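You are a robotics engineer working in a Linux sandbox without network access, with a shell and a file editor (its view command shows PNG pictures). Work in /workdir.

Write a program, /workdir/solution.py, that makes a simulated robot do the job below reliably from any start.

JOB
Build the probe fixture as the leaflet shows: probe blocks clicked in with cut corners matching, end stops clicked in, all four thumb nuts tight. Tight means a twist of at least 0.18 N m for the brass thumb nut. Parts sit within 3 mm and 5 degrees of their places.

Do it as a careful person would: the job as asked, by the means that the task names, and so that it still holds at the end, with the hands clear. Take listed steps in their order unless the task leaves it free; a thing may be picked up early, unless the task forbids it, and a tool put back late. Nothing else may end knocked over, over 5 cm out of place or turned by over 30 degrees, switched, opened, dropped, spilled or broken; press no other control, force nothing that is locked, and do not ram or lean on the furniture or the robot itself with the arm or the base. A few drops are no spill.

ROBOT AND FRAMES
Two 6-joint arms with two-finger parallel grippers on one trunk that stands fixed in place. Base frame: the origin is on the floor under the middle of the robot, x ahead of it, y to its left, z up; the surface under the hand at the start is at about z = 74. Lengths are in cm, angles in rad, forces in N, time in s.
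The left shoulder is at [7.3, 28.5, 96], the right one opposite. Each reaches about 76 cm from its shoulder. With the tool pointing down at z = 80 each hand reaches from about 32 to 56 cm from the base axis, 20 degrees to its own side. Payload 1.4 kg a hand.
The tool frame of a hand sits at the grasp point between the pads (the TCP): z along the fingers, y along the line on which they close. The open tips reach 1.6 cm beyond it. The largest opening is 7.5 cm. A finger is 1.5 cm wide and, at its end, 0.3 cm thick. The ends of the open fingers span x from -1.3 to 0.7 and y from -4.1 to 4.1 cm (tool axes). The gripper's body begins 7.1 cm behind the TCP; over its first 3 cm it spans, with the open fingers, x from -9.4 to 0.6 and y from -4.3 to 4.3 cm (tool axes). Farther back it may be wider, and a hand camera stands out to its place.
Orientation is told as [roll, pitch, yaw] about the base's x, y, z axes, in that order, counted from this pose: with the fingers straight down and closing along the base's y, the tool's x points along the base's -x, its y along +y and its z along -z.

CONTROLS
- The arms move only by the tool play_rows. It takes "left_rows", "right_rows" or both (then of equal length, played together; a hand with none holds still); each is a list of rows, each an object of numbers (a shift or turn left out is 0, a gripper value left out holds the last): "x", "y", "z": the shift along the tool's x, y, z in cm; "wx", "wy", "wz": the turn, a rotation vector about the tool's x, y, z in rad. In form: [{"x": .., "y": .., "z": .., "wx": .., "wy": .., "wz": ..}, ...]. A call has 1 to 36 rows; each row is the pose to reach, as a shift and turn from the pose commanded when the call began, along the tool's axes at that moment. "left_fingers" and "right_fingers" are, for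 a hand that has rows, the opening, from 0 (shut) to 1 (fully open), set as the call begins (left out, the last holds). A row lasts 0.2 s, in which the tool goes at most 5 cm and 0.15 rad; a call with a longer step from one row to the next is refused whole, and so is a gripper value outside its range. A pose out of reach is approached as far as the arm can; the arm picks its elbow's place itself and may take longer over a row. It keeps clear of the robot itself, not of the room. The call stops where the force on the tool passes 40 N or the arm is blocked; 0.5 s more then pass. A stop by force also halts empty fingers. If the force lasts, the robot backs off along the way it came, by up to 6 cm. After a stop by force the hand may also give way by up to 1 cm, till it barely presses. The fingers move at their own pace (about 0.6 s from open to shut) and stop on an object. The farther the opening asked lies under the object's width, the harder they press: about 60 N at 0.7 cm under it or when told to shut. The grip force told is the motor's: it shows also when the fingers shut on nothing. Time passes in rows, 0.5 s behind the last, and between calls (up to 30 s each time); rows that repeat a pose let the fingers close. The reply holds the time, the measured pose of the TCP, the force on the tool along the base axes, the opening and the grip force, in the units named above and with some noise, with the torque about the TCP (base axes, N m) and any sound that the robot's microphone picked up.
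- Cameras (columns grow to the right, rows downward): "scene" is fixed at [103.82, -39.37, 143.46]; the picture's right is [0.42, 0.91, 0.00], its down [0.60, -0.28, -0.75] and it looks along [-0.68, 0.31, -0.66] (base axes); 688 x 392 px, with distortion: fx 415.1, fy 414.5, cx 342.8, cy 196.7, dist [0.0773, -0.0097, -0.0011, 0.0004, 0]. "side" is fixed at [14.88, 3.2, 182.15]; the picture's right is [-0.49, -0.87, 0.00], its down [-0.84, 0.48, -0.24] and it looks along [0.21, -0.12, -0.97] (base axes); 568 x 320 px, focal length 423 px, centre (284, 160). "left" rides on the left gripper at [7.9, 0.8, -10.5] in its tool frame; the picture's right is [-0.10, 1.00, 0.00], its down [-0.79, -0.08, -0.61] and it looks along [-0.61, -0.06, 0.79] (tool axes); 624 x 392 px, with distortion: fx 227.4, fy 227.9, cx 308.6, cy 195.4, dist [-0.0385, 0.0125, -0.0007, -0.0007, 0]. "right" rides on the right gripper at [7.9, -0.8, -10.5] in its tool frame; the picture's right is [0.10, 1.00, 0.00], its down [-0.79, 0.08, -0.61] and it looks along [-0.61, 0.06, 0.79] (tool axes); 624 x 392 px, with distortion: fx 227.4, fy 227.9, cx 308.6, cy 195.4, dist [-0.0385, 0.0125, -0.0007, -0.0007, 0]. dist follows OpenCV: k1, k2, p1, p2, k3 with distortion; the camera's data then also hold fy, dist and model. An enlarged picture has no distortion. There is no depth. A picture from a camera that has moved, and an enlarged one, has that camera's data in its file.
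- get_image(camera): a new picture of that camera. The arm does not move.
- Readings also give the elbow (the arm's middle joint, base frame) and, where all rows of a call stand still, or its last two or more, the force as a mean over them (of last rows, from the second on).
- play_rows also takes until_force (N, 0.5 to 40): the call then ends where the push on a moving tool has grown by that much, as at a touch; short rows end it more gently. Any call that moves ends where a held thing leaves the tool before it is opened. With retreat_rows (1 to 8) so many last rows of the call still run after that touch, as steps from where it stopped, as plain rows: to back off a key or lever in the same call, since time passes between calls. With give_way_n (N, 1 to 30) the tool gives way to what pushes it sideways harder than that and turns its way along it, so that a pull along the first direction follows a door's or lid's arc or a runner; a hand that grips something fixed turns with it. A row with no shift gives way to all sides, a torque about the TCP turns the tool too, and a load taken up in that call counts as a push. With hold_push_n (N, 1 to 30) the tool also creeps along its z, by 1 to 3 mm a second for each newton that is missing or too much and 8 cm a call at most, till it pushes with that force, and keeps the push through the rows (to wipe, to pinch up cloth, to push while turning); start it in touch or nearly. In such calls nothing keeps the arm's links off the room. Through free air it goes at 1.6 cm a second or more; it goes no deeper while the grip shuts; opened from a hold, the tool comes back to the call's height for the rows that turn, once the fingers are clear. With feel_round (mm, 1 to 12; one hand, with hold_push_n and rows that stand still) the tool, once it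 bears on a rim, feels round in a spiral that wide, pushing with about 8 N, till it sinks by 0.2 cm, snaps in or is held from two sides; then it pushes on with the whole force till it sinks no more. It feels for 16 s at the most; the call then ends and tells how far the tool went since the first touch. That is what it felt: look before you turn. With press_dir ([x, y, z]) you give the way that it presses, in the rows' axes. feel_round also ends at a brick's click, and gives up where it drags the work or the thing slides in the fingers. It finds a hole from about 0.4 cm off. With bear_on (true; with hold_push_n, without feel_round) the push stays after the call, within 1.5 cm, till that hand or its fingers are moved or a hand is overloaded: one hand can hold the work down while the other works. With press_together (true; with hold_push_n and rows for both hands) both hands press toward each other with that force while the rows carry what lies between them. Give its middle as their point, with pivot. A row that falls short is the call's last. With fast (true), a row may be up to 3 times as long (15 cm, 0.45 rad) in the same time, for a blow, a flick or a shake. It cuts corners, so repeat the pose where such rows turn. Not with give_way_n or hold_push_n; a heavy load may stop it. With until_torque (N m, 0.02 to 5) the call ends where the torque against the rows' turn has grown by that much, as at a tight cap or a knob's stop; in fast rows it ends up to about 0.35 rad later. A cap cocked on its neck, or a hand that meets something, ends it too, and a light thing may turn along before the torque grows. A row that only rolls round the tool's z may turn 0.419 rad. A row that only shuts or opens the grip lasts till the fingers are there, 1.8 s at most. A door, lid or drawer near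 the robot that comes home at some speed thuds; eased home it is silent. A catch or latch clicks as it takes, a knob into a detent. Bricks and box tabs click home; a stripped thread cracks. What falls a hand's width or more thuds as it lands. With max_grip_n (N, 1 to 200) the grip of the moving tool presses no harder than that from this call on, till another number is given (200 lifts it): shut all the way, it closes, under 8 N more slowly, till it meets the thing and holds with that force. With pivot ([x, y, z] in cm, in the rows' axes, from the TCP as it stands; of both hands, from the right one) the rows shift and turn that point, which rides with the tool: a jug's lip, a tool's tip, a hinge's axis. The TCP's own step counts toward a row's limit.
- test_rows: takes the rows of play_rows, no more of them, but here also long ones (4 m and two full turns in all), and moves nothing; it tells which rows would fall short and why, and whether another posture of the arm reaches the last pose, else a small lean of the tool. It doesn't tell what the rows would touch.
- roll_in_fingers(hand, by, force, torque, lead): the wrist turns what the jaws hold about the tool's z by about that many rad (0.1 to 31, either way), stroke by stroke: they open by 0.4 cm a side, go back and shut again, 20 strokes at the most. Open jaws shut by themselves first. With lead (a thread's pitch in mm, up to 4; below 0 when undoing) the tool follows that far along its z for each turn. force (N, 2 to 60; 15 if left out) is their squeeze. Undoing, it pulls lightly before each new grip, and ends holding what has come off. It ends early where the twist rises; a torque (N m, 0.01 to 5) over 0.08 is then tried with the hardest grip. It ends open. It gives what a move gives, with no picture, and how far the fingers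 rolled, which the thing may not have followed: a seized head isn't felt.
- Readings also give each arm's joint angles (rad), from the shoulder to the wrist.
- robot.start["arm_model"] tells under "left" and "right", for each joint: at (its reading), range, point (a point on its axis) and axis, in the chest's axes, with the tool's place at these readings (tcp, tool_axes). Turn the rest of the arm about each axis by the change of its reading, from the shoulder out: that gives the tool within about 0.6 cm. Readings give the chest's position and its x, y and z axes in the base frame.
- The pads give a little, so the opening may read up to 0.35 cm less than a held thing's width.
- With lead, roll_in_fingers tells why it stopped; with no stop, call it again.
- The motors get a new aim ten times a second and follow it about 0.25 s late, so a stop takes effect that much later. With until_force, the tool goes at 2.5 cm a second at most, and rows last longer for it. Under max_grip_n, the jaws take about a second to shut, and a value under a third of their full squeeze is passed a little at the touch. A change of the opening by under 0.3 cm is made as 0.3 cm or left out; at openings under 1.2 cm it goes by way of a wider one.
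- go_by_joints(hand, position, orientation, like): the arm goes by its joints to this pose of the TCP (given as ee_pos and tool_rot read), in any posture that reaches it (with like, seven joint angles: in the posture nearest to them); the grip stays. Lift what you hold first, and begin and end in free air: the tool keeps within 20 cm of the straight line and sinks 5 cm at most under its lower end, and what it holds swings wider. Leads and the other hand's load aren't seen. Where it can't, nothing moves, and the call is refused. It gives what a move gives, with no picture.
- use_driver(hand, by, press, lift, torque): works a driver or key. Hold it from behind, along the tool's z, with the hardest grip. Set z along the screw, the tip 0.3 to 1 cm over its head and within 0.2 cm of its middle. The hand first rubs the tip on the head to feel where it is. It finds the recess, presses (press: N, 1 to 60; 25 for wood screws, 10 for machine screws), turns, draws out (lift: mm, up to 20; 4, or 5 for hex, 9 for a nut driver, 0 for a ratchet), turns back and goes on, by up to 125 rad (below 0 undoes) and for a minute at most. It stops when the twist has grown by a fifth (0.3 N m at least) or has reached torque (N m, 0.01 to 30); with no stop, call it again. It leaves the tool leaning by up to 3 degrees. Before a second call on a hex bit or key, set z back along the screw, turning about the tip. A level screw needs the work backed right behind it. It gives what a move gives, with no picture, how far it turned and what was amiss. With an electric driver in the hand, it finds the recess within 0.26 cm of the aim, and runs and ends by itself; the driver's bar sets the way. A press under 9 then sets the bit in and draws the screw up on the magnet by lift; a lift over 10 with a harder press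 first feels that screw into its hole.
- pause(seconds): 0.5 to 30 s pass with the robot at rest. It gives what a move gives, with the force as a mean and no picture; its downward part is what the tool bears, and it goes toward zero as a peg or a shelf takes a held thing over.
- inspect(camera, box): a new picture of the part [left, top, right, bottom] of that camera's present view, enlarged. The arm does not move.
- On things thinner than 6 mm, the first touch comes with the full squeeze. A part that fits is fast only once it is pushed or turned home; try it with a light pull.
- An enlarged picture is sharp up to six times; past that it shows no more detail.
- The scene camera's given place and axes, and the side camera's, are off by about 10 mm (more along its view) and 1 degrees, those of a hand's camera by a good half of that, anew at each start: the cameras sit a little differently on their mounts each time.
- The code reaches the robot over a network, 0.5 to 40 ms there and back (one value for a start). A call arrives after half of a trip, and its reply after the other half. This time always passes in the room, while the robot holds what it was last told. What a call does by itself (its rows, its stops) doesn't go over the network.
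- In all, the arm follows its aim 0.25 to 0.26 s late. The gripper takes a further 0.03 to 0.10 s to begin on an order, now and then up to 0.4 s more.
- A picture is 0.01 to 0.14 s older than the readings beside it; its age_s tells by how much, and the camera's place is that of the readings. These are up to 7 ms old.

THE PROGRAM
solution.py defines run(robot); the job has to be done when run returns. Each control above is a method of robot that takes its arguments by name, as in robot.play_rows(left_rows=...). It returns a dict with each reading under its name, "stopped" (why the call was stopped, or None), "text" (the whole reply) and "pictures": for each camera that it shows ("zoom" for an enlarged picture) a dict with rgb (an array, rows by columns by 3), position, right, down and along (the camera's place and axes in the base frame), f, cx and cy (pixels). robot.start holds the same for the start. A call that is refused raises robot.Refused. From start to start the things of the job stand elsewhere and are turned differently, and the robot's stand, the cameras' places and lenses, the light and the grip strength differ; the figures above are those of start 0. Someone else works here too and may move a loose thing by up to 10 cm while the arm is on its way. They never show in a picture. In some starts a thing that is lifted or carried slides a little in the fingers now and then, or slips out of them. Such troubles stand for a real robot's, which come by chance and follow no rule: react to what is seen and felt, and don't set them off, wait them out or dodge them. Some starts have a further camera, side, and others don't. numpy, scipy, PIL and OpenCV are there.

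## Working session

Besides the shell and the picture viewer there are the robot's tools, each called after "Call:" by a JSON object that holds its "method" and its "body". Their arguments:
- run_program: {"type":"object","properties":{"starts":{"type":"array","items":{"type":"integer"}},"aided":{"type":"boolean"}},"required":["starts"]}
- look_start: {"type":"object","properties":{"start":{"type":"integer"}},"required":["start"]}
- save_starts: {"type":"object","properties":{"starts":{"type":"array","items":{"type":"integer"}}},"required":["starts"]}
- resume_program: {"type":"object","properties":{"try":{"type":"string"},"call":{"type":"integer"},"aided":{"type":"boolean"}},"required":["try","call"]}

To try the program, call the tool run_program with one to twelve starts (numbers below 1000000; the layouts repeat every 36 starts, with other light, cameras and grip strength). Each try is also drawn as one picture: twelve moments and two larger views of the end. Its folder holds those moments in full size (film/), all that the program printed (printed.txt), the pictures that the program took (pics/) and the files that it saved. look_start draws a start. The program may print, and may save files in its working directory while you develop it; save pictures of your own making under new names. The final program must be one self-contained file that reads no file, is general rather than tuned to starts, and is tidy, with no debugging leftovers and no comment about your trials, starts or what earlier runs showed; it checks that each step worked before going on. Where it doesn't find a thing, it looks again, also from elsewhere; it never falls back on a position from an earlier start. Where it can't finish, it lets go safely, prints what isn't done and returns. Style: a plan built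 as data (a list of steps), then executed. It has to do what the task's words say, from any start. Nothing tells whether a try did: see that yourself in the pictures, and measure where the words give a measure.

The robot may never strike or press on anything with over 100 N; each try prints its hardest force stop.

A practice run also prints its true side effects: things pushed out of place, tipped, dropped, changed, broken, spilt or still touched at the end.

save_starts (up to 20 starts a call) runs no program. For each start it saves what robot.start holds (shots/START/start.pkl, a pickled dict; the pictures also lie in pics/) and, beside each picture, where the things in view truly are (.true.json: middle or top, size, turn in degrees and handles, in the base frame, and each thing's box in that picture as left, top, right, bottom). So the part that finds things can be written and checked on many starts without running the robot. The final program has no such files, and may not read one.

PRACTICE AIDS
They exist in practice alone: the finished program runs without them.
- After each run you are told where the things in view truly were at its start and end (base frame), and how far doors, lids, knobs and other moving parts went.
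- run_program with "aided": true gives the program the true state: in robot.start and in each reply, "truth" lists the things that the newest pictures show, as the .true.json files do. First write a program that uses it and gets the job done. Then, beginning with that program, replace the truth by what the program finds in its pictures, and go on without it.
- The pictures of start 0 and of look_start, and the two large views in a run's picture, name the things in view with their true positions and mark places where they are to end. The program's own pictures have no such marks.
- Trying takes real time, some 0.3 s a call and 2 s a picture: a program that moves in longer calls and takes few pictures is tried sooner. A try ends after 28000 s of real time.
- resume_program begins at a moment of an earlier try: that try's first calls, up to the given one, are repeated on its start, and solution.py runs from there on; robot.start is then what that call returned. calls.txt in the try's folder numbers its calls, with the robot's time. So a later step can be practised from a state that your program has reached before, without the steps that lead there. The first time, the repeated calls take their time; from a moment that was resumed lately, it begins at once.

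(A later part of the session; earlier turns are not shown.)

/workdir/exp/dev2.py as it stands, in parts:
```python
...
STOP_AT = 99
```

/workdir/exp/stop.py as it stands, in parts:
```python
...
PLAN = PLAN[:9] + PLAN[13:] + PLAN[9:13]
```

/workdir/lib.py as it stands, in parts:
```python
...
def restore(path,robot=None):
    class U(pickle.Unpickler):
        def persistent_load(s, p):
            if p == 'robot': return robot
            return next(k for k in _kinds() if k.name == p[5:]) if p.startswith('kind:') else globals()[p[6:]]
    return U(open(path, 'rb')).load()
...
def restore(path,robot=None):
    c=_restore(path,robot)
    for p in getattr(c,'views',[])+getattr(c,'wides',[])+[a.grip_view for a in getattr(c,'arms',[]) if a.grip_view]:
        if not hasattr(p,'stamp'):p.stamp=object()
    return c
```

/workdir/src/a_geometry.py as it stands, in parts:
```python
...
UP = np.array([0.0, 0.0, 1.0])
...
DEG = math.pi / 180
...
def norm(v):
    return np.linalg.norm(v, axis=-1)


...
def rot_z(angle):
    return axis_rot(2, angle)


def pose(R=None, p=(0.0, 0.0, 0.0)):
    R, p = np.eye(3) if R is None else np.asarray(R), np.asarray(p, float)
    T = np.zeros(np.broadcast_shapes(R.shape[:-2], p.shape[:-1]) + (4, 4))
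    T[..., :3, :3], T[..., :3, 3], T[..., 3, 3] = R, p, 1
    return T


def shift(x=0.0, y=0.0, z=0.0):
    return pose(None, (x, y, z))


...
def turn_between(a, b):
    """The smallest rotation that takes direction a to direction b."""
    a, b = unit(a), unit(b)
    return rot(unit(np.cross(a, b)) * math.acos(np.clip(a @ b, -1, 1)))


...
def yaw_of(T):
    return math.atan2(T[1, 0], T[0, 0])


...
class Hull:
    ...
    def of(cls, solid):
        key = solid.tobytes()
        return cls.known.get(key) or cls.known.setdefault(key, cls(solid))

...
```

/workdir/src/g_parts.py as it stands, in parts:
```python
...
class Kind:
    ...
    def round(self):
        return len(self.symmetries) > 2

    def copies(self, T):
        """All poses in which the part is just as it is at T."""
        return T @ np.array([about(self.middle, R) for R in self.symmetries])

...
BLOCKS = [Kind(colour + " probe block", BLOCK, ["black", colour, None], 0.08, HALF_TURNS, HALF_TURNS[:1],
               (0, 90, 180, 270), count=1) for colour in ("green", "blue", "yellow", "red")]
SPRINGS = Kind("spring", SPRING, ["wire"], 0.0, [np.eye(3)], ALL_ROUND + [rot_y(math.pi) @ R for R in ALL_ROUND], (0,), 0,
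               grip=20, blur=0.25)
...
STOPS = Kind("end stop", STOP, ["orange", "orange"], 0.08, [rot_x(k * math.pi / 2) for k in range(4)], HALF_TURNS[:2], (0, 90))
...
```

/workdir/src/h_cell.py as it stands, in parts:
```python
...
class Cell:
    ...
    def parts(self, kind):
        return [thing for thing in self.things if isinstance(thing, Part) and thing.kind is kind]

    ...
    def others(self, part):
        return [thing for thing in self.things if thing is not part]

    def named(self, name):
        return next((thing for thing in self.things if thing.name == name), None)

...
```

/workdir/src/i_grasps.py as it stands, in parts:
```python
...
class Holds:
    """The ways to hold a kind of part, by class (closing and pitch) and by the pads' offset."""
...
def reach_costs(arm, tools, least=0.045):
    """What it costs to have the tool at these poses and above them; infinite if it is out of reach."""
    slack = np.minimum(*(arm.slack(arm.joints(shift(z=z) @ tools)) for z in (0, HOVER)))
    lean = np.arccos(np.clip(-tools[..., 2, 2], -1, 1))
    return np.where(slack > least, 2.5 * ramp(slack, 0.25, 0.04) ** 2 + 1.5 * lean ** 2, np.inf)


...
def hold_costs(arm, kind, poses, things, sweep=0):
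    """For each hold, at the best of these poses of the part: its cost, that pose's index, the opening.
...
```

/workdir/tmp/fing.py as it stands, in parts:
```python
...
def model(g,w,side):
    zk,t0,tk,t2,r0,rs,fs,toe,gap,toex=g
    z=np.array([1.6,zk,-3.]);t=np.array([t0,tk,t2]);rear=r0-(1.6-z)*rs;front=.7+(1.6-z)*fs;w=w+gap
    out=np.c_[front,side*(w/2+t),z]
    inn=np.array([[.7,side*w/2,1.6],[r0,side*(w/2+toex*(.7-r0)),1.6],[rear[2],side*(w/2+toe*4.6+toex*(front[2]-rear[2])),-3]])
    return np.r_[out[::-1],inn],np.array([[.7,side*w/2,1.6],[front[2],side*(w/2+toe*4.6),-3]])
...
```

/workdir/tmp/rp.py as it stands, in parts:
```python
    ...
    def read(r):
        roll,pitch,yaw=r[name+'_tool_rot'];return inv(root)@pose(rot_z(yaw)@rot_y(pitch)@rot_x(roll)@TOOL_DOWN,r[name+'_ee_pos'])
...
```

Call:
{"method": "run_program", "body": {"starts": [33,28,18,31,1,12,7,16,22,10,4,25]}}

```text
start 33: the program ran to its end; ended at 222 s after 137 calls; force stops 0; side effects: fix probes green is still touched; picture: runs/033_start33/film.png
truly, at the start (base frame, cm): white floating plate middle [38.4, 40.0, 75.3], turned -136.0 degrees; steel spring middle [33.5, -31.5, 76.0], turned -29.0 degrees; steel spring middle [28.3, -14.1, 76.0], turned 34.0 degrees; steel spring middle [21.2, 9.0, 75.3], turned 0.0 degrees; steel spring middle [36.8, -40.4, 75.3], turned 144.0 degrees; red probe block middle [46.3, -25.9, 76.3], turned -90.0 degrees; yellow probe block middle [22.9, 0.1, 75.5], turned -139.0 degrees; blue probe block middle [46.3, -20.4, 76.3], turned -90.0 degrees; green probe block middle [20.1, -28.3, 75.5], turned -16.0 degrees; brass thumb nut middle [23.5, 15.3, 75.0], turned -132.0 degrees; orange end stop middle [40.6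, -14.9, 75.8], turned -90.0 degrees; brass thumb nut middle [30.1, -20.3, 75.7], turned -90.0 degrees; orange end stop middle [40.5, -20.4, 75.8], turned -90.0 degrees; brass thumb nut middle [30.1, -25.8, 75.7], turned -90.0 degrees; orange end stop middle [40.5, -25.9, 75.8], turned -90.0 degrees; brass thumb nut middle [37.2, -31.5, 75.7], turned -15.0 degrees
truly, at the end (base frame, cm): white floating plate middle [38.4, 40.0, 75.3], turned -136.0 degrees; steel spring middle [33.5, -31.5, 76.0], turned -29.0 degrees; steel spring middle [28.3, -14.1, 76.0], turned 34.0 degrees; steel spring middle [21.2, 9.0, 75.3], turned 0.0 degrees; steel spring middle [36.8, -40.4, 75.3], turned 144.0 degrees; red probe block middle [46.3, -25.9, 76.3], turned -90.0 degrees; yellow probe block middle [22.9, 0.1, 75.5], turned -139.0 degrees; blue probe block middle [46.3, -20.4, 76.3], turned -90.0 degrees; green probe block middle [36.6, -42.3, 99.0], turned -26.0 degrees; brass thumb nut middle [23.5, 15.3, 75.0], turned -132.0 degrees; orange end stop middle [40.6, -14.9, 75.8], turned -90.0 degrees; brass thumb nut middle [30.1, -20.3, 75.7], turned -90.0 degrees; orange end stop middle [40.5, -20.4, 75.8], turned -90.0 degrees; brass thumb nut middle [30.1, -25.8, 75.7], turned -90.0 degrees; orange end stop middle [40.5, -25.9, 75.8], turned -90.0 degrees; brass thumb nut middle [37.2, -31.5, 75.7], turned -15.0 degrees
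Gave up: no free way found. Not done: click in the green probe block; click in the blue probe block; click in the yellow probe block; click in the red probe block; put a spring on the far left post; put a spring on the far right post; put a spring on the near left post; put a spring on the near right post; lay the floating plate on the springs; click in end stop 1; click in end stop 2; click in end stop 3; click in end stop 4; tighten a thumb nut on the far left post; tighten a thumb nut on the far right post; tighten a thumb nut on the near left post; tighten a thumb nut on the near right post.
While withdrawing: no free way found

start 28: the program ran to its end; ended at 883 s after 563 calls; force stops 0; side effects: none; picture: runs/033_start28/film.png
truly, at the start (base frame, cm): white floating plate middle [41.8, 46.3, 75.3], turned -177.0 degrees; steel spring middle [38.7, -30.8, 75.3], turned -42.0 degrees; steel spring middle [36.2, -6.5, 76.0], turned -141.0 degrees; steel spring middle [18.6, -5.6, 75.3], turned 164.0 degrees; steel spring middle [65.2, -17.0, 75.3], turned -1.0 degrees; red probe block middle [46.5, -16.5, 76.3], turned -86.0 degrees; yellow probe block middle [25.6, 13.9, 75.5], turned 145.0 degrees; blue probe block middle [46.1, -11.0, 76.3], turned -86.0 degrees; green probe block middle [36.6, -35.4, 75.5], turned 171.0 degrees; brass thumb nut middle [21.1, 1.4, 75.0], turned 70.0 degrees; orange end stop middle [39.9, -5.9, 75.8], turned -86.0 degrees; brass thumb nut middle [29.9, -12.2, 75.7], turned -86.0 degrees; orange end stop middle [40.3, -11.4, 75.8], turned -86.0 degrees; brass thumb nut middle [30.3, -17.7, 75.7], turned -86.0 degrees; orange end stop middle [40.7, -16.9, 75.8], turned -86.0 degrees;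 brass thumb nut middle [29.7, -26.2, 75.7], turned -146.0 degrees
truly, at the end (base frame, cm): white floating plate middle [41.8, 46.3, 75.3], turned -177.0 degrees; steel spring middle [34.2, 22.2, 77.1], turned -61.0 degrees; steel spring middle [45.8, 22.2, 77.1], turned -143.0 degrees; steel spring middle [18.6, -5.6, 75.3], turned 164.0 degrees; steel spring middle [45.8, 3.9, 77.1], turned 10.0 degrees; red probe block middle [43.3, 15.0, 77.4], turned -90.0 degrees; yellow probe block middle [43.3, 11.1, 77.4], turned -90.0 degrees; blue probe block middle [36.7, 15.0, 77.4], turned -90.0 degrees; green probe block middle [36.7, 11.1, 77.4], turned -90.0 degrees; brass thumb nut middle [21.1, 1.4, 75.0], turned 70.0 degrees; orange end stop middle [39.9, -5.9, 75.8], turned -86.0 degrees; brass thumb nut middle [29.9, -12.2, 75.7], turned -86.0 degrees; orange end stop middle [40.3, -11.4, 75.8], turned -86.0 degrees; brass thumb nut middle [30.4, -17.7, 75.7], turned -86.0 degrees; orange end stop middle [40.7, -16.9, 75.8], turned -86.0 degrees; brass thumb nut middle [29.7, -26.2, 75.7], turned -146.0 degrees
Gave up: no free way found. Not done: put a spring on the near right post; lay the floating plate on the springs; click in end stop 1; click in end stop 2; click in end stop 3; click in end stop 4; tighten a thumb nut on the far left post; tighten a thumb nut on the far right post; tighten a thumb nut on the near left post; tighten a thumb nut on the near right post.

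start 18: the program ran to its end; ended at 1066 s after 833 calls; force stops 0; side effects: none; picture: runs/033_start18/film.png
truly, at the start (base frame, cm): white floating plate middle [32.5, 40.2, 75.3], turned -85.0 degrees; steel spring middle [33.8, 22.1, 75.3], turned -131.0 degrees; steel spring middle [34.7, -34.3, 75.3], turned -13.0 degrees; steel spring middle [29.8, 2.8, 75.3], turned -150.0 degrees; steel spring middle [50.3, -30.1, 75.3], turned 154.0 degrees; red probe block middle [49.0, -17.0, 76.3], turned -91.0 degrees; yellow probe block middle [31.7, 8.0, 75.5], turned 20.0 degrees; blue probe block middle [49.1, -11.5, 76.3], turned -91.0 degrees; green probe block middle [39.3, -32.8, 75.5], turned 166.0 degrees; brass thumb nut middle [29.8, 16.4, 75.0], turned 85.0 degrees; orange end stop middle [43.4, -5.9, 75.8], turned -91.0 degrees; brass thumb nut middle [32.9, -11.3, 75.7], turned -91.0 degrees; orange end stop middle [43.3, -11.4, 75.8], turned -91.0 degrees; brass thumb nut middle [32.8, -16.8, 75.7], turned -91.0 degrees; orange end stop middle [43.2, -16.9, 75.8], turned -91.0 degrees; brass thumb nut middle [26.1, -29.1, 75.0], turned 85.0 degrees
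truly, at the end (base frame, cm): white floating plate middle [45.0, 13.0, 79.7], turned -90.0 degrees; steel spring middle [50.7, 22.2, 77.1], turned -117.0 degrees; steel spring middle [39.2, 3.9, 77.1], turned -13.0 degrees; steel spring middle [50.8, 3.7, 77.1], turned -162.0 degrees; steel spring middle [39.1, 22.3, 77.1], turned 163.0 degrees; red probe block middle [48.3, 15.0, 77.4], turned -90.0 degrees; yellow probe block middle [48.3, 11.1, 77.4], turned -89.0 degrees; blue probe block middle [41.7, 15.0, 77.4], turned -91.0 degrees; green probe block middle [41.7, 11.1, 77.4], turned -90.0 degrees; brass thumb nut middle [29.8, 16.4, 75.0], turned 85.0 degrees; orange end stop middle [48.3, 18.3, 80.1], turned -90.0 degrees; brass thumb nut middle [32.9, -11.2, 75.7], turned -91.0 degrees; orange end stop middle [48.3, 7.7, 80.1], turned -90.0 degrees; brass thumb nut middle [32.8, -16.7, 75.7], turned -91.0 degrees; orange end stop middle [41.7, 18.3, 80.1], turned -90.0 degrees; brass thumb nut middle [26.1, -29.1, 75.0], turned 85.0 degrees

start 31: the program ran to its end; ended at 758 s after 499 calls; force stops 0; side effects: none; picture: runs/033_start31/film.png
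truly, at the start (base frame, cm): white floating plate middle [39.6, 38.6, 75.3], turned -167.0 degrees; steel spring middle [53.4, -35.5, 75.3], turned 108.0 degrees; steel spring middle [20.7, 1.2, 75.3], turned 42.0 degrees; steel spring middle [63.0, -27.5, 75.3], turned -5.0 degrees; steel spring middle [19.9, -16.5, 75.3], turned -144.0 degrees; red probe block middle [46.0, -22.3, 76.3], turned -90.0 degrees; yellow probe block middle [34.8, -8.4, 76.2], turned -4.0 degrees; blue probe block middle [46.0, -16.8, 76.3], turned -90.0 degrees; green probe block middle [30.6, -37.3, 75.5], turned -20.0 degrees; brass thumb nut middle [26.5, 15.2, 75.0], turned 104.0 degrees; orange end stop middle [40.2, -11.3, 75.8], turned -90.0 degrees; brass thumb nut middle [29.8, -16.7, 75.7], turned -90.0 degrees; orange end stop middle [40.2, -16.8, 75.8], turned -90.0 degrees; brass thumb nut middle [29.8, -22.2, 75.7], turned -90.0 degrees; orange end stop middle [40.2, -22.3, 75.8], turned -90.0 degrees; brass thumb nut middle [23.8, -32.1, 75.0], turned 145.0 degrees
truly, at the end (base frame, cm): white floating plate middle [39.6, 38.6, 75.3], turned -167.0 degrees; steel spring middle [34.3, 17.2, 77.1], turned 33.0 degrees; steel spring middle [45.8, 17.2, 77.1], turned 123.0 degrees; steel spring middle [45.8, -1.1, 77.1], turned 25.0 degrees; steel spring middle [19.9, -16.5, 75.3], turned -144.0 degrees; red probe block middle [43.3, 10.0, 77.4], turned -90.0 degrees; yellow probe block middle [43.3, 6.1, 77.4], turned -90.0 degrees; blue probe block middle [36.7, 10.0, 77.4], turned -90.0 degrees; green probe block middle [36.7, 6.1, 77.4], turned -90.0 degrees; brass thumb nut middle [26.5, 15.2, 75.0], turned 104.0 degrees; orange end stop middle [40.2, -11.3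, 75.8], turned -90.0 degrees; brass thumb nut middle [29.8, -16.7, 75.7], turned -90.0 degrees; orange end stop middle [40.2, -16.8, 75.8], turned -90.0 degrees; brass thumb nut middle [29.8, -22.2, 75.7], turned -90.0 degrees; orange end stop middle [40.2, -22.2, 75.8], turned -90.0 degrees; brass thumb nut middle [23.8, -32.1, 75.0], turned 145.0 degrees
Gave up: no free way found. Not done: put a spring on the near right post; lay the floating plate on the springs; click in end stop 1; click in end stop 2; click in end stop 3; click in end stop 4; tighten a thumb nut on the far left post; tighten a thumb nut on the far right post; tighten a thumb nut on the near left post; tighten a thumb nut on the near right post.

start 1: the program ran to its end; ended at 1499 s after 1231 calls; force stops 0; side effects: none; picture: runs/033_start1/film.png
truly, at the start (base frame, cm): white floating plate middle [48.4, 24.8, 75.3], turned 117.0 degrees; steel spring middle [69.5, -27.4, 75.3], turned 116.0 degrees; steel spring middle [36.2, -36.0, 75.3], turned 96.0 degrees; steel spring middle [46.3, -19.6, 76.0], turned -13.0 degrees; steel spring middle [53.2, -44.8, 75.3], turned -180.0 degrees; red probe block middle [61.0, -32.3, 76.3], turned -90.0 degrees; yellow probe block middle [38.8, -11.7, 75.5], turned 1.0 degrees; blue probe block middle [61.0, -26.8, 76.3], turned -90.0 degrees; green probe block middle [65.3, -45.9, 75.5], turned -161.0 degrees; brass thumb nut middle [42.2, 0.6, 75.0], turned -161.0 degrees; orange end stop middle [55.2, -21.3, 75.8], turned -90.0 degrees; brass thumb nut middle [44.8, -26.7, 75.7], turned -90.0 degrees; orange end stop middle [55.2, -26.8, 75.8], turned -90.0 degrees; brass thumb nut middle [44.8, -32.2, 75.7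], turned -90.0 degrees; orange end stop middle [55.2, -32.3, 75.8], turned -90.0 degrees; brass thumb nut middle [38.8, -43.1, 75.0], turned 62.0 degrees
truly, at the end (base frame, cm): white floating plate middle [55.0, -2.0, 79.7], turned 90.0 degrees; steel spring middle [60.7, -11.2, 77.1], turned 161.0 degrees; steel spring middle [49.1, 7.2, 77.1], turned -157.0 degrees; steel spring middle [60.9, 7.2, 77.1], turned 17.0 degrees; steel spring middle [49.1, -11.2, 77.1], turned -150.0 degrees; red probe block middle [58.3, -0.1, 77.4], turned -89.0 degrees; yellow probe block middle [58.3, -3.9, 77.5], turned -90.0 degrees; blue probe block middle [51.7, -0.1, 77.4], turned -90.0 degrees; green probe block middle [51.7, -4.0, 77.4], turned -90.0 degrees; brass thumb nut middle [42.2, 0.6, 75.0], turned -161.0 degrees; orange end stop middle [51.7, 3.3, 80.1], turned -90.0 degrees; brass thumb nut middle [44.8, -26.8, 75.7], turned -90.0 degrees; orange end stop middle [58.3, -7.3, 80.1], turned -90.0 degrees; brass thumb nut middle [44.8, -32.3, 75.7], turned -90.0 degrees; orange end stop middle [51.7, -7.3, 80.1], turned -90.0 degrees; brass thumb nut middle [38.8, -43.1, 75.0], turned 62.0 degrees

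start 12: the program ran to its end; ended at 183 s after 118 calls; force stops 0; side effects: none; picture: runs/033_start12/film.png
truly, at the start (base frame, cm): white floating plate middle [47.0, 27.4, 75.3], turned -154.0 degrees; steel spring middle [71.3, -29.7, 75.3], turned 36.0 degrees; steel spring middle [37.3, -25.1, 75.3], turned 128.0 degrees; steel spring middle [38.2, -32.5, 75.3], turned 110.0 degrees; steel spring middle [68.9, -34.4, 75.3], turned 14.0 degrees; red probe block middle [61.0, -32.3, 76.3], turned -90.0 degrees; yellow probe block middle [40.6, -4.7, 75.5], turned -137.0 degrees; blue probe block middle [61.0, -26.8, 76.3], turned -90.0 degrees; green probe block middle [70.7, -41.1, 75.5], turned -175.0 degrees; brass thumb nut middle [56.1, -16.9, 75.0], turned 131.0 degrees; orange end stop middle [55.2, -21.3, 75.8], turned -90.0 degrees; brass thumb nut middle [44.8, -26.8, 75.7], turned -90.0 degrees; orange end stop middle [55.2, -26.8, 75.8], turned -90.0 degrees; brass thumb nut middle [44.8, -32.3, 75.7], turned -90.0 degrees; orange end stop middle [55.2, -32.3, 75.8], turned -90.0 degrees; brass thumb nut middle [54.6, -44.9, 75.0], turned 108.0 degrees
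truly, at the end (base frame, cm): white floating plate middle [47.0, 27.4, 75.3], turned -154.0 degrees; steel spring middle [71.3, -29.7, 75.3], turned 36.0 degrees; steel spring middle [37.3, -25.1, 75.3], turned 128.0 degrees; steel spring middle [38.2, -32.5, 75.3], turned 110.0 degrees; steel spring middle [68.9, -34.4, 75.3], turned 14.0 degrees; red probe block middle [61.0, -32.3, 76.3], turned -90.0 degrees; yellow probe block middle [40.6, -4.7, 75.5], turned -137.0 degrees; blue probe block middle [61.0, -26.8, 76.3], turned -90.0 degrees; green probe block middle [70.7, -41.1, 75.5], turned -175.0 degrees; brass thumb nut middle [56.1, -16.9, 75.0], turned 131.0 degrees; orange end stop middle [55.2, -21.3, 75.8], turned -90.0 degrees; brass thumb nut middle [44.8, -26.8, 75.7], turned -90.0 degrees; orange end stop middle [55.2, -26.8, 75.8], turned -90.0 degrees; brass thumb nut middle [44.8, -32.3, 75.7], turned -90.0 degrees; orange end stop middle [55.2, -32.3, 75.8], turned -90.0 degrees; brass thumb nut middle [54.6, -44.9, 75.0], turned 108.0 degrees
Gave up: no way was found to take a green probe block to its place. Not done: click in the green probe block; click in the blue probe block; click in the yellow probe block; click in the red probe block; put a spring on the far left post; put a spring on the far right post; put a spring on the near left post; put a spring on the near right post; lay the floating plate on the springs; click in end stop 1; click in end stop 2; click in end stop 3; click in end stop 4; tighten a thumb nut on the far left post; tighten a thumb nut on the far right post; tighten a thumb nut on the near left post; tighten a thumb nut on the near right post.

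start 7: the program ran to its end; ended at 184 s after 126 calls; force stops 0; side effects: none; picture: runs/033_start7/film.png
truly, at the start (base frame, cm): white floating plate middle [50.8, 29.1, 75.3], turned -51.0 degrees; steel spring middle [42.1, -21.5, 74.7], turned 172.0 degrees; steel spring middle [24.4, -37.9, 75.3], turned 139.0 degrees; steel spring middle [27.1, -33.9, 75.3], turned 155.0 degrees; steel spring middle [60.4, -32.4, 75.3], turned -35.0 degrees; red probe block middle [55.6, -38.2, 75.9], turned -20.0 degrees; yellow probe block middle [52.9, -21.7, 75.9], turned -113.0 degrees; blue probe block middle [51.0, -31.8, 76.3], turned -90.0 degrees; green probe block middle [70.2, -41.3, 75.5], turned -127.0 degrees; brass thumb nut middle [27.0, -19.3, 75.0], turned -142.0 degrees; orange end stop middle [45.0, -24.2, 75.3], turned -173.0 degrees; brass thumb nut middle [34.8, -31.8, 75.7], turned -90.0 degrees; orange end stop middle [45.2, -31.8, 75.8], turned -90.0 degrees; brass thumb nut middle [40.2, -39.2, 75.7], turned -138.0 degrees; orange end stop middle [45.2, -37.3, 75.8], turned -90.0 degrees; brass thumb nut middle [26.2, -45.3, 75.0], turned -66.0 degrees
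truly, at the end (base frame, cm): white floating plate middle [50.8, 29.1, 75.3], turned -51.0 degrees; steel spring middle [42.1, -21.5, 74.7], turned 172.0 degrees; steel spring middle [24.4, -37.9, 75.3], turned 139.0 degrees; steel spring middle [27.1, -33.9, 75.3], turned 155.0 degrees; steel spring middle [60.4, -32.4, 75.3], turned -35.0 degrees; red probe block middle [55.6, -38.2, 75.9], turned -20.0 degrees; yellow probe block middle [52.9, -21.7, 75.9], turned -113.0 degrees; blue probe block middle [51.0, -31.8, 76.3], turned -90.0 degrees; green probe block middle [70.2, -41.3, 75.5], turned -127.0 degrees; brass thumb nut middle [27.0, -19.3, 75.0], turned -142.0 degrees; orange end stop middle [45.0, -24.2, 75.3], turned -173.0 degrees; brass thumb nut middle [34.8, -31.8, 75.7], turned -90.0 degrees; orange end stop middle [45.2, -31.8, 75.8], turned -90.0 degrees; brass thumb nut middle [40.2, -39.2, 75.7], turned -138.0 degrees; orange end stop middle [45.2, -37.3, 75.8], turned -90.0 degrees; brass thumb nut middle [26.2, -45.3, 75.0], turned -66.0 degrees
Gave up: no free way found. Not done: click in the green probe block; click in the blue probe block; click in the yellow probe block; click in the red probe block; put a spring on the far left post; put a spring on the far right post; put a spring on the near left post; put a spring on the near right post; lay the floating plate on the springs; click in end stop 1; click in end stop 2; click in end stop 3; click in end stop 4; tighten a thumb nut on the far left post; tighten a thumb nut on the far right post; tighten a thumb nut on the near left post; tighten a thumb nut on the near right post.

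start 16: the program ran to its end; ended at 1091 s after 821 calls; force stops 0; side effects: none; picture: runs/033_start16/film.png
truly, at the start (base frame, cm): white floating plate middle [51.3, 45.2, 75.3], turned 36.0 degrees; steel spring middle [46.9, -3.3, 76.0], turned -58.0 degrees; steel spring middle [35.4, 0.5, 75.3], turned 58.0 degrees; steel spring middle [69.8, -17.0, 75.3], turned -113.0 degrees; steel spring middle [32.4, -13.6, 75.3], turned 21.0 degrees; red probe block middle [56.0, -17.3, 76.3], turned -90.0 degrees; yellow probe block middle [32.1, 11.5, 75.5], turned 56.0 degrees; blue probe block middle [56.0, -11.8, 76.3], turned -90.0 degrees; green probe block middle [44.1, -25.5, 76.2], turned -93.0 degrees; brass thumb nut middle [56.6, -1.3, 75.3], turned -9.0 degrees; orange end stop middle [51.1, -1.4, 74.6], turned 66.0 degrees; brass thumb nut middle [39.8, -11.8, 75.7], turned -90.0 degrees; orange end stop middle [50.2, -11.8, 75.8], turned -90.0 degrees; brass thumb nut middle [42.0, -18.0, 75.7], turned -146.0 degrees; orange end stop middle [50.2, -17.3, 75.8], turned -90.0 degrees; brass thumb nut middle [46.2, -36.5, 75.0], turned -83.0 degrees
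truly, at the end (base frame, cm): white floating plate middle [50.0, 13.0, 79.7], turned -90.0 degrees; steel spring middle [44.2, 3.8, 77.1], turned 155.0 degrees; steel spring middle [55.8, 22.3, 77.1], turned 164.0 degrees; steel spring middle [55.7, 3.7, 77.1], turned -120.0 degrees; steel spring middle [44.3, 22.2, 77.1], turned 24.0 degrees; red probe block middle [53.3, 14.9, 77.4], turned -90.0 degrees; yellow probe block middle [53.3, 11.0, 77.4], turned -90.0 degrees; blue probe block middle [46.7, 14.9, 77.4], turned -90.0 degrees; green probe block middle [46.7, 11.0, 77.4], turned -90.0 degrees; brass thumb nut middle [56.6, -1.3, 75.3], turned -9.0 degrees; orange end stop middle [46.7, 7.7, 80.1], turned -90.0 degrees; brass thumb nut middle [39.8, -11.7, 75.7], turned -90.0 degrees; orange end stop middle [46.7, 18.3, 80.1], turned -90.0 degrees; brass thumb nut middle [42.0, -18.0, 75.7], turned -146.0 degrees; orange end stop middle [53.3, 7.6, 80.1], turned -90.0 degrees; brass thumb nut middle [46.2, -36.5, 75.0], turned -83.0 degrees
Gave up: no way was found to take a end stop to its place. Not done: click in end stop 4; tighten a thumb nut on the far left post; tighten a thumb nut on the far right post; tighten a thumb nut on the near left post; tighten a thumb nut on the near right post.

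start 22: the program ran to its end; ended at 380 s after 286 calls; force stops 0; side effects: none; picture: runs/033_start22/film.png
truly, at the start (base frame, cm): white floating plate middle [42.7, 32.7, 75.3], turned 99.0 degrees; steel spring middle [35.3, 11.4, 75.3], turned -81.0 degrees; steel spring middle [30.6, -17.4, 75.3], turned 174.0 degrees; steel spring middle [62.7, -30.1, 75.3], turned -11.0 degrees; steel spring middle [48.1, -44.9, 75.3], turned 103.0 degrees; red probe block middle [56.0, -27.3, 76.3], turned -90.0 degrees; yellow probe block middle [55.4, -10.3, 75.3], turned 6.0 degrees; blue probe block middle [56.0, -21.7, 76.3], turned -90.0 degrees; green probe block middle [56.0, -32.8, 76.3], turned -90.0 degrees; brass thumb nut middle [36.3, -2.4, 75.0], turned 129.0 degrees; orange end stop middle [50.2, -16.3, 75.8], turned -90.0 degrees; brass thumb nut middle [39.8, -21.7, 75.7], turned -90.0 degrees; orange end stop middle [50.2, -21.8, 75.8], turned -90.0 degrees; brass thumb nut middle [43.2, -27.2, 75.7], turned 34.0 degrees; orange end stop middle [50.2, -27.3, 75.8], turned -90.0 degrees; brass thumb nut middle [45.6, -37.0, 75.2], turned 159.0 degrees
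truly, at the end (base frame, cm): white floating plate middle [42.7, 32.7, 75.3], turned 99.0 degrees; steel spring middle [35.3, 11.4, 75.3], turned -81.0 degrees; steel spring middle [30.6, -17.4, 75.3], turned 174.0 degrees; steel spring middle [62.7, -30.1, 75.3], turned -11.0 degrees; steel spring middle [48.1, -44.9, 75.3], turned 103.0 degrees; red probe block middle [56.0, -27.3, 76.3], turned -90.0 degrees; yellow probe block middle [55.4, -10.3, 75.3], turned 6.0 degrees; blue probe block middle [46.7, 5.0, 77.4], turned -90.0 degrees; green probe block middle [46.7, 1.1, 77.4], turned -90.0 degrees; brass thumb nut middle [36.3, -2.4, 75.0], turned 129.0 degrees; orange end stop middle [50.2, -16.3, 75.8], turned -90.0 degrees; brass thumb nut middle [39.8, -21.7, 75.7], turned -90.0 degrees; orange end stop middle [50.2, -21.8, 75.8], turned -90.0 degrees; brass thumb nut middle [43.2, -27.2, 75.7], turned 34.0 degrees; orange end stop middle [50.2, -27.3, 75.8], turned -90.0 degrees; brass thumb nut middle [45.6, -37.0, 75.2], turned 159.0 degrees
Gave up: no way was found to take a yellow probe block to its place. Not done: click in the yellow probe block; click in the red probe block; put a spring on the far left post; put a spring on the far right post; put a spring on the near left post; put a spring on the near right post; lay the floating plate on the springs; click in end stop 1; click in end stop 2; click in end stop 3; click in end stop 4; tighten a thumb nut on the far left post; tighten a thumb nut on the far right post; tighten a thumb nut on the near left post; tighten a thumb nut on the near right post.

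start 10: the program ran to its end; ended at 1321 s after 1012 calls; force stops 0; side effects: none; picture: runs/033_start10/film.png
truly, at the start (base frame, cm): white floating plate middle [47.1, 37.1, 75.3], turned 159.0 degrees; steel spring middle [43.9, -30.6, 76.0], turned 135.0 degrees; steel spring middle [62.6, -29.3, 75.3], turned -141.0 degrees; steel spring middle [33.2, -3.5, 75.3], turned 179.0 degrees; steel spring middle [58.6, -43.7, 75.3], turned -39.0 degrees; red probe block middle [56.0, -27.3, 76.3], turned -90.0 degrees; yellow probe block middle [51.2, -10.5, 75.7], turned 17.0 degrees; blue probe block middle [56.0, -21.8, 76.3], turned -90.0 degrees; green probe block middle [68.2, -34.6, 75.5], turned -160.0 degrees; brass thumb nut middle [36.5, 4.3, 75.0], turned -16.0 degrees; orange end stop middle [50.2, -16.3, 75.8], turned -90.0 degrees; brass thumb nut middle [39.8, -21.8, 75.7], turned -90.0 degrees; orange end stop middle [50.2, -21.8, 75.8], turned -90.0 degrees; brass thumb nut middle [45.4, -26.0, 75.8], turned -129.0 degrees; orange end stop middle [50.2, -27.3, 75.8], turned -90.0 degrees; brass thumb nut middle [49.2, -47.7, 75.0], turned -131.0 degrees
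truly, at the end (base frame, cm): white floating plate middle [50.0, 3.0, 79.7], turned 90.0 degrees; steel spring middle [44.1, -6.2, 77.1], turned -49.0 degrees; steel spring middle [55.8, -6.2, 77.1], turned -95.0 degrees; steel spring middle [55.7, 12.3, 77.1], turned 29.0 degrees; steel spring middle [44.2, 12.2, 77.1], turned 30.0 degrees; red probe block middle [53.3, 5.0, 77.4], turned -90.0 degrees; yellow probe block middle [53.3, 1.1, 77.4], turned -90.0 degrees; blue probe block middle [46.7, 4.9, 77.4], turned -90.0 degrees; green probe block middle [46.7, 1.0, 77.4], turned -90.0 degrees; brass thumb nut middle [36.5, 4.3, 75.0], turned -16.0 degrees; orange end stop middle [53.3, 8.3, 80.1], turned -89.0 degrees; brass thumb nut middle [39.8, -21.8, 75.7], turned -90.0 degrees; orange end stop middle [46.7, -2.3, 80.1], turned -90.0 degrees; brass thumb nut middle [45.4, -26.0, 75.8], turned -129.0 degrees; orange end stop middle [46.7, 8.3, 80.1], turned -90.0 degrees; brass thumb nut middle [49.2, -47.7, 75.0], turned -131.0 degrees

start 4: the program ran to its end; ended at 873 s after 643 calls; force stops 0; side effects: none; picture: runs/033_start4/film.png
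truly, at the start (base frame, cm): white floating plate middle [47.0, 28.4, 75.3], turned 156.0 degrees; steel spring middle [34.8, -19.9, 75.3], turned -86.0 degrees; steel spring middle [47.2, -41.8, 75.3], turned 65.0 degrees; steel spring middle [61.2, -37.3, 74.7], turned 2.0 degrees; steel spring middle [65.7, -8.2, 75.3], turned -170.0 degrees; red probe block middle [61.0, -27.3, 76.3], turned -90.0 degrees; yellow probe block middle [36.5, -2.9, 75.5], turned 103.0 degrees; blue probe block middle [61.0, -21.8, 76.3], turned -90.0 degrees; green probe block middle [58.6, -41.5, 75.5], turned 0.0 degrees; brass thumb nut middle [42.1, -10.1, 75.0], turned -65.0 degrees; orange end stop middle [55.2, -16.3, 75.8], turned -90.0 degrees; brass thumb nut middle [44.8, -21.7, 75.7], turned -90.0 degrees; orange end stop middle [55.2, -21.8, 75.8], turned -90.0 degrees; brass thumb nut middle [44.8, -27.2, 75.7], turned -90.0 degrees; orange end stop middle [55.2, -27.3, 75.8], turned -90.0 degrees; brass thumb nut middle [74.0, -34.6, 75.0], turned 44.0 degrees
truly, at the end (base frame, cm): white floating plate middle [47.0, 28.4, 75.3], turned 156.0 degrees; steel spring middle [60.9, -6.2, 77.1], turned -147.0 degrees; steel spring middle [49.2, 12.2, 77.1], turned -147.0 degrees; steel spring middle [61.2, -37.3, 74.7], turned 2.0 degrees; steel spring middle [60.9, 12.2, 77.1], turned -150.0 degrees; red probe block middle [58.3, 5.0, 77.4], turned -90.0 degrees; yellow probe block middle [58.3, 1.1, 77.4], turned -90.0 degrees; blue probe block middle [51.7, 4.9, 77.4], turned -90.0 degrees; green probe block middle [51.7, 1.0, 77.4], turned -90.0 degrees; brass thumb nut middle [42.1, -10.1, 75.0], turned -65.0 degrees; orange end stop middle [55.2, -16.2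, 75.8], turned -90.0 degrees; brass thumb nut middle [44.8, -21.7, 75.7], turned -90.0 degrees; orange end stop middle [55.2, -21.7, 75.8], turned -90.0 degrees; brass thumb nut middle [44.8, -27.2, 75.7], turned -90.0 degrees; orange end stop middle [55.2, -27.2, 75.8], turned -90.0 degrees; brass thumb nut middle [74.0, -34.6, 75.0], turned 44.0 degrees
Gave up: no way was found to take a spring to its place. Not done: put a spring on the near right post; lay the floating plate on the springs; click in end stop 1; click in end stop 2; click in end stop 3; click in end stop 4; tighten a thumb nut on the far left post; tighten a thumb nut on the far right post; tighten a thumb nut on the near left post; tighten a thumb nut on the near right post.

start 25: the program ran to its end; ended at 583 s after 435 calls; force stops 0; side effects: none; picture: runs/033_start25/film.png
truly, at the start (base frame, cm): white floating plate middle [54.8, 41.6, 75.3], turned -71.0 degrees; steel spring middle [65.7, -18.3, 74.7], turned 90.0 degrees; steel spring middle [67.1, -13.9, 75.3], turned 136.0 degrees; steel spring middle [39.9, -11.1, 75.3], turned 79.0 degrees; steel spring middle [58.0, -35.8, 75.3], turned -74.0 degrees; red probe block middle [61.0, -22.3, 76.3], turned -90.0 degrees; yellow probe block middle [42.2, 19.4, 75.5], turned 164.0 degrees; blue probe block middle [61.0, -16.8, 76.3], turned -90.0 degrees; green probe block middle [71.7, -33.7, 75.5], turned -66.0 degrees; brass thumb nut middle [39.0, -3.3, 75.0], turned 173.0 degrees; orange end stop middle [55.2, -11.3, 75.8], turned -90.0 degrees; brass thumb nut middle [44.8, -16.8, 75.7], turned -90.0 degrees; orange end stop middle [55.2, -16.8, 75.8], turned -90.0 degrees; brass thumb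 nut middle [44.8, -22.3, 75.7], turned -90.0 degrees; orange end stop middle [55.2, -22.3, 75.8], turned -90.0 degrees; brass thumb nut middle [36.1, -31.2, 75.0], turned 156.0 degrees
truly, at the end (base frame, cm): white floating plate middle [54.8, 41.6, 75.3], turned -71.0 degrees; steel spring middle [65.7, -18.3, 74.7], turned 90.0 degrees; steel spring middle [67.1, -13.9, 75.3], turned 136.0 degrees; steel spring middle [39.9, -11.1, 75.3], turned 79.0 degrees; steel spring middle [58.0, -35.8, 75.3], turned -74.0 degrees; red probe block middle [61.0, -22.2, 76.3], turned -90.0 degrees; yellow probe block middle [58.3, 6.1, 77.5], turned -90.0 degrees; blue probe block middle [51.7, 10.0, 77.4], turned -90.0 degrees; green probe block middle [51.7, 6.1, 77.4], turned -90.0 degrees; brass thumb nut middle [39.0, -3.3, 75.0], turned 173.0 degrees; orange end stop middle [55.2, -11.2, 75.8], turned -90.0 degrees; brass thumb nut middle [44.8, -16.7, 75.7], turned -90.0 degrees; orange end stop middle [55.2, -16.7, 75.8], turned -90.0 degrees; brass thumb nut middle [44.8, -22.2, 75.7], turned -90.0 degrees; orange end stop middle [55.2, -22.2, 75.8], turned -90.0 degrees; brass thumb nut middle [36.1, -31.2, 75.0], turned 156.0 degrees
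Gave up: no way was found to take a red probe block to its place. Not done: click in the red probe block; put a spring on the far left post; put a spring on the far right post; put a spring on the near left post; put a spring on the near right post; lay the floating plate on the springs; click in end stop 1; click in end stop 2; click in end stop 3; click in end stop 4; tighten a thumb nut on the far left post; tighten a thumb nut on the far right post; tighten a thumb nut on the near left post; tighten a thumb nut on the near right post.
```

```bash
cd /workdir
for s in 33 28 31 12 7 16 22 4 25; do echo "== $s"; grep -h CPU runs/033_start$s/log.txt | tail -1; n=$(grep -E "DONE|SNAP 0" runs/033_start$s/log.txt | tail -1 | sed -E 's/\[([0-9]+).*/\1/'); ./lg 033_start$s $((n)) 9999 "marks|SNAP|CPU|lifted|heat|fingers (left|right)|displacement|above|down|refit|stroke|gripped|press" | cut -c1-140 | uniq | head -14; done
```

```text
== 33
[92 149s] CPU 25 wall 344 MB 267
92 identify spring 2 [-11.84 -22.33 1.7] up [-0. 0. 1.] yaw 1 m 0.54 fill 0.87 score 6.8 gap -0.30
92 identify spring 2 [-6.6 -39.43 2.11] up [0. 0. 1.] yaw 2 m 0.52 fill 0.86 score 6.7 gap 0.11
92 identify spring 1 [-3.31 -48.28 1.42] up [0.15 0.64 0.76] yaw -52 m 0.67 fill 0.78 score 5.0 gap -0.02
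92 identify spring 1 [-19.02 1.01 0.77] up [-0. 0. 1.] yaw -3 m 0.79 fill 0.94 score 6.0 gap -0.53
102 identify green 2 [-20.01 -36.5 1.07] up [-0. 0. 1.] yaw -106 m 0.56 fill 0.92 score 14.5 gap -0.25
108 key green [-0.93 0.17 0.34] -0.03
114 key green [0.79 0.5 0.36] -0.94
114 keyed green 74 [0. -0. 1.]
114 pick green right cost 10.2 open 3.3 lean 30 rest [5. -51. 0. 0. 0. 0.]
118 see green [1.82 0.39 -0.09 0.03 -0.02 -0.42] m 1.00 n 87 fill 0.98
125 see green [0.06 0.55 -0.04 0.22 0. -0.04] m 1.00 n 39 fill 0.87
125 TROUBLE click in the green - no free way found
127 TROUBLE click in the green - no free way found
129 TROUBLE click in the green - no free way found
== 28
[491 697s] CPU 74 wall 1851 MB 287
491 see spring [-0.32 -0.71 -0.23 0.25 -0.37 -0.05] m 0.54 n 27 fill 0.85
491 DONE put a spring on the near left post
503 identify spring 1 [-21.67 -18.36 0.3] up [-0. 0. 1.] yaw 4 m 0.81 fill 0.92 score 5.1 gap -1.00
513 identify spring 2 [-21.57 -18.73 0.84] up [-0. -0. 1.] yaw -3 m 0.51 fill 0.80 score 6.0 gap -0.46
521 identify spring 2 [-21.58 -18.53 1.15] up [-0.14 -0.04 0.99] yaw -2 m 0.53 fill 0.83 score 6.1 gap -0.24
521 pick spring right cost 5.0 open 2.1 lean 30 rest None
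523 TROUBLE put a spring on the near right post - no free way found
525 pick spring left cost 5.0 open 2.1 lean 30 rest None
527 TROUBLE put a spring on the near right post - no free way found
529 pick spring left cost 7.5 open 3.2 lean 15 rest None
533 see spring [0. 0. 0. 0. 0. 0.] m 0.00 n 0 fill 0.00
533 TROUBLE put a spring on the near right post - the spring doesn't lie as it did
543 identify spring 2 [-21.49 -18.7 0.97] up [-0. -0. 1.] yaw -3 m 0.60 fill 0.84 score 7.0 gap -0.33
543 pick spring right cost 7.2 open 3.2 lean 15 rest None
== 31
[465 645s] CPU 78 wall 1633 MB 302
465 see spring [-0.11 -0.07 -1.47 -0.02 -0.55 -0.11] m 0.62 n 29 fill 0.85
465 DONE put a spring on the near left post
465 pick spring left cost 4.0 open 2.1 lean 30 rest None
467 TROUBLE put a spring on the near right post - no free way found
469 pick spring right cost 6.5 open 2.1 lean 30 rest None
471 TROUBLE put a spring on the near right post - no free way found
473 pick spring left cost 6.7 open 2.1 lean 30 rest None
475 TROUBLE put a spring on the near right post - no free way found
477 pick spring right cost 7.6 open 3.2 lean 15 rest None
483 see spring [1.28 0.11 0.37 0. 0. 0.] m 0.00 n 0 fill 0.00
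483 TROUBLE put a spring on the near right post - the spring doesn't lie as it did
493 identify spring 2 [-20.32 -24.47 1.28] up [0. 0. 1.] yaw 1 m 0.49 fill 0.85 score 6.5 gap -0.02
493 pick spring left cost 8.4 open 2.1 lean 30 rest None
495 TROUBLE put a spring on the near right post - no free way found
== 12
[94 147s] CPU 25 wall 333 MB 264
94 identify spring 2 [16.5 -27.81 0.92] up [0. -0. 1.] yaw 4 m 0.44 fill 0.76 score 5.7 gap -0.38
94 identify spring 1 [-16.56 -29.69 0.44] up [-0. 1. 0.] yaw 159 m 0.91 fill 0.94 score 8.2 gap -0.26
94 identify spring 1 [14.72 -32.13 0.45] up [0. 1. -0.] yaw 120 m 0.67 fill 0.82 score 6.3 gap -0.25
102 identify green 2 [15.58 -39.06 1.3] up [0. 0. 1.] yaw -85 m 0.79 fill 0.92 score 15.6 gap -0.03
106 key green [-0.5 -0.8 0.33] 0.75
106 keyed green -85 [0. 0. 1.]
106 no grasp green [15.58 -39.06 1.33]
106 TROUBLE click in the green - no way was found to take a green probe block to its place
108 no grasp green [15.58 -39.06 1.33]
108 TROUBLE click in the green - no way was found to take a green probe block to its place
110 no grasp green [15.58 -39.06 1.33]
110 TROUBLE click in the green - no way was found to take a green probe block to its place
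112 no grasp green [15.58 -39.06 1.33]
112 TROUBLE click in the green - no way was found to take a green probe block to its place
== 7
[110 154s] CPU 24 wall 365 MB 265
110 identify spring 2 [-17.91 -27.03 1.47] up [-0. -0. 1.] yaw 3 m 0.42 fill 0.85 score 6.2 gap 0.17
114 key green [-0.68 -0.66 0.32] 0.87
114 keyed green -38 [0. 0. 1.]
114 pick green right cost 9.4 open 5.2 lean 45 rest None
114 TROUBLE click in the green - no free way found
116 pick green right cost 12.4 open 5.2 lean 45 rest None
116 TROUBLE click in the green - no free way found
118 pick green right cost 15.4 open 5.2 lean 45 rest None
118 TROUBLE click in the green - no free way found
120 pick green right cost 18.4 open 5.2 lean 45 rest None
120 TROUBLE click in the green - no free way found
122 pick green right cost 21.4 open 5.2 lean 45 rest None
122 TROUBLE click in the green - no free way found
== 16
[801 1063s] CPU 99 wall 2862 MB 316
801 see end stop [0.11 -0.85 -0.22 0.01 0.64 -0.44] m 0.97 n 68 fill 0.94
801 DONE click in end stop 3
809 identify end stop 2 [0.37 -37.52 1.43] up [0. 1. 0.] yaw -134 m 0.66 fill 0.95 score 9.6 gap 0.08
809 no grasp end stop [0.37 -37.52 1.35]
809 TROUBLE click in end stop 4 - no way was found to take a end stop to its place
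811 no grasp end stop [0.37 -37.52 1.35]
811 TROUBLE click in end stop 4 - no way was found to take a end stop to its place
813 no grasp end stop [0.37 -37.52 1.35]
813 TROUBLE click in end stop 4 - no way was found to take a end stop to its place
815 no grasp end stop [0.37 -37.52 1.35]
815 TROUBLE click in end stop 4 - no way was found to take a end stop to its place
817 no grasp end stop [0.37 -37.52 1.35]
817 TROUBLE click in end stop 4 - no way was found to take a end stop to its place
== 22
[262 346s] CPU 54 wall 835 MB 326
262 see blue [-0.09 -0.14 0.79 0.2 -0.03 0.16] m 0.95 n 78 fill 0.80
262 DONE click in the blue
270 identify yellow 2 [5.37 -13.48 1.33] up [-1. 0. 0.] yaw 160 m 0.40 fill 0.91 score 10.7 gap 0.03
274 key yellow [-0.59 0.81 0.05] 1.37
274 keyed yellow 160 [-1. 0. 0.]
274 no grasp yellow [5.37 -13.48 1.3]
274 TROUBLE click in the yellow - no way was found to take a yellow probe block to its place
276 no grasp yellow [5.37 -13.48 1.3]
276 TROUBLE click in the yellow - no way was found to take a yellow probe block to its place
278 no grasp yellow [5.37 -13.48 1.3]
278 TROUBLE click in the yellow - no way was found to take a yellow probe block to its place
280 no grasp yellow [5.37 -13.48 1.3]
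280 TROUBLE click in the yellow - no way was found to take a yellow probe block to its place
282 no grasp yellow [5.37 -13.48 1.3]
== 4
[631 824s] CPU 86 wall 2028 MB 305
631 see spring [1.35 0.9 -0.45 0.48 -0.58 -0.] m 0.52 n 26 fill 0.82
631 DONE put a spring on the near left post
631 no grasp spring [6.4 -39.99 0.7]
631 TROUBLE put a spring on the near right post - no way was found to take a spring to its place
633 no grasp spring [6.4 -39.99 0.7]
633 TROUBLE put a spring on the near right post - no way was found to take a spring to its place
635 no grasp spring [6.4 -39.99 0.7]
635 TROUBLE put a spring on the near right post - no way was found to take a spring to its place
637 no grasp spring [6.4 -39.99 0.7]
637 TROUBLE put a spring on the near right post - no way was found to take a spring to its place
639 no grasp spring [6.4 -39.99 0.7]
639 TROUBLE put a spring on the near right post - no way was found to take a spring to its place
== 25
[413 550s] CPU 38 wall 1380 MB 306
413 see yellow [-0.8 0.1 2.34 0.22 -0.75 -0.08] m 0.86 n 103 fill 0.96
413 DONE click in the yellow
423 identify red 2 [5.89 -29.95 2.35] up [-0. -0.02 1.] yaw 0 m 0.95 fill 0.90 score 14.9 gap 0.30
423 keyed red 0 [-0. -0.02 1.]
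423 no grasp red [5.89 -29.95 2.35]
423 TROUBLE click in the red - no way was found to take a red probe block to its place
425 no grasp red [5.89 -29.95 2.35]
425 TROUBLE click in the red - no way was found to take a red probe block to its place
427 no grasp red [5.89 -29.95 2.35]
427 TROUBLE click in the red - no way was found to take a red probe block to its place
429 no grasp red [5.89 -29.95 2.35]
429 TROUBLE click in the red - no way was found to take a red probe block to its place
431 no grasp red [5.89 -29.95 2.35]
431 TROUBLE click in the red - no way was found to take a red probe block to its place
```

```bash
cd /workdir && cat > tmp/t.py <<'E'
exec(open('/workdir/lib.py').read())
def case(s,k,kind,mid,T,goalstep):
    c=restore(f'runs/033_start{s}/snap_{k}.pkl')
    part=min(c.parts(kind),key=lambda p:norm(p.middle-mid))
    if T is not None:part.T=T(kind,mid)
    st=PLAN[goalstep];goal=c.named(st.carrier).T@shift(*st.place)
    H=Holds.of(kind)
    print('==',s,kind.name,part.middle,part.T[2,:3])
    for arm in c.arms:
        now=hold_costs(arm,kind,kind.copies(part.T),c.others(part))[0]+H.costs
        fin=hold_costs(arm,kind,kind.copies(goal)[:24],c.others(part))[0]
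        reach=np.isfinite(reach_costs(arm,kind.copies(part.T)[:,None]@H.tools[:,0])).any(0)
        f=lambda m:[(kind.closings[i//48],round(H.pitches[i]/DEG)) for i in np.flatnonzero(m)]
        print(arm.name,'dist',norm((part.middle-arm.model.mount[:3,3])[:2]).round(1),'reach',reach.sum(),'now',f(np.isfinite(now).any(1)),'\n     finish',f(np.isfinite(fin).any(1)))
    return c,part
def P(up,yaw):
    def f(kind,mid):
        R=turn_between(np.add(up,1e-6),UP);R=rot_z(yaw*DEG-yaw_of(R))@R
        return pose(R,mid-R@kind.middle)
    return f
case(12,0,BLOCKS[0],np.array([15.58,-39.06,1.33]),P([0,0,1],-85),0)
case(16,12,STOPS,np.array([.37,-37.52,1.35]),P([0,1,0],-134),16)
case(22,2,BLOCKS[2],np.array([5.37,-13.48,1.3]),P([-1,0,0],160),2)
case(4,7,SPRINGS,np.array([6.4,-39.99,.7]),None,7)
case(25,3,BLOCKS[3],np.array([5.89,-29.95,2.1]),P([0,0,1],0),3)
E
OMP_NUM_THREADS=1 python3 tmp/t.py
```

```text
== 12 green probe block [ 15.58 -39.06   1.33] [0. 0. 1.]
left dist 94.2 reach 0 now [] 
     finish [(0, 22), (0, 30), (0, 38), (0, 45), (0, 52), (270, 22), (270, 30), (270, 38), (270, 45), (270, 52)]
right dist 65.4 reach 8 now [] 
     finish [(0, 15), (0, 22), (0, 30), (0, 38), (0, 45), (0, 52), (90, 15), (90, 22), (90, 30), (90, 38), (90, 45), (90, 52), (270, -7), (270, 0)]
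== 16 end stop [  0.37 -37.52   1.35] [0. 1. 0.]
left dist 69.6 reach 19 now [] 
     finish [(0, 7), (0, 15), (0, 22), (0, 30), (0, 38), (0, 45), (0, 52), (0, 60), (0, 68), (90, -45), (90, -38), (90, -30), (90, -22), (90, -15), (90, -7), (90, 0), (90, 7), (90, 15), (90, 22), (90, 30), (90, 38), (90, 45), (90, 52), (90, 60), (90, 68)]
right dist 46.4 reach 16 now [] 
     finish []
== 22 yellow probe block [  5.37 -13.48   1.3 ] [-1.  0.  0.]
left dist 63.6 reach 38 now [] 
     finish [(0, 22), (0, 30), (0, 38), (0, 45), (0, 52), (90, -22), (90, -15), (270, 30), (270, 38), (270, 45), (270, 52)]
right dist 53.4 reach 11 now [] 
     finish [(0, 30), (0, 38), (0, 45), (0, 52), (90, 38), (90, 45), (90, 52)]
== 4 spring [  6.4  -39.99   0.7 ] [ 0.  1. -0.]
left dist 86.5 reach 0 now [] 
     finish [(0, -38), (0, -30), (0, -22), (0, -15), (0, 22), (0, 30), (0, 38), (0, 45), (0, 52)]
right dist 54.8 reach 42 now [(0, -105), (0, -90), (0, -68), (0, -60), (0, 75), (0, 90), (0, 105), (0, 112), (0, 120)] 
     finish [(0, -45), (0, -38), (0, -30), (0, -22), (0, -15), (0, -7), (0, 0), (0, 7), (0, 15), (0, 22), (0, 30), (0, 38), (0, 45), (0, 52)]
== 25 red probe block [  5.89 -29.95   2.1 ] [0. 0. 1.]
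left dist 76.3 reach 0 now [] 
     finish []
right dist 55.1 reach 9 now [(0, 22), (0, 30), (0, 38), (0, 45)] 
     finish []
```

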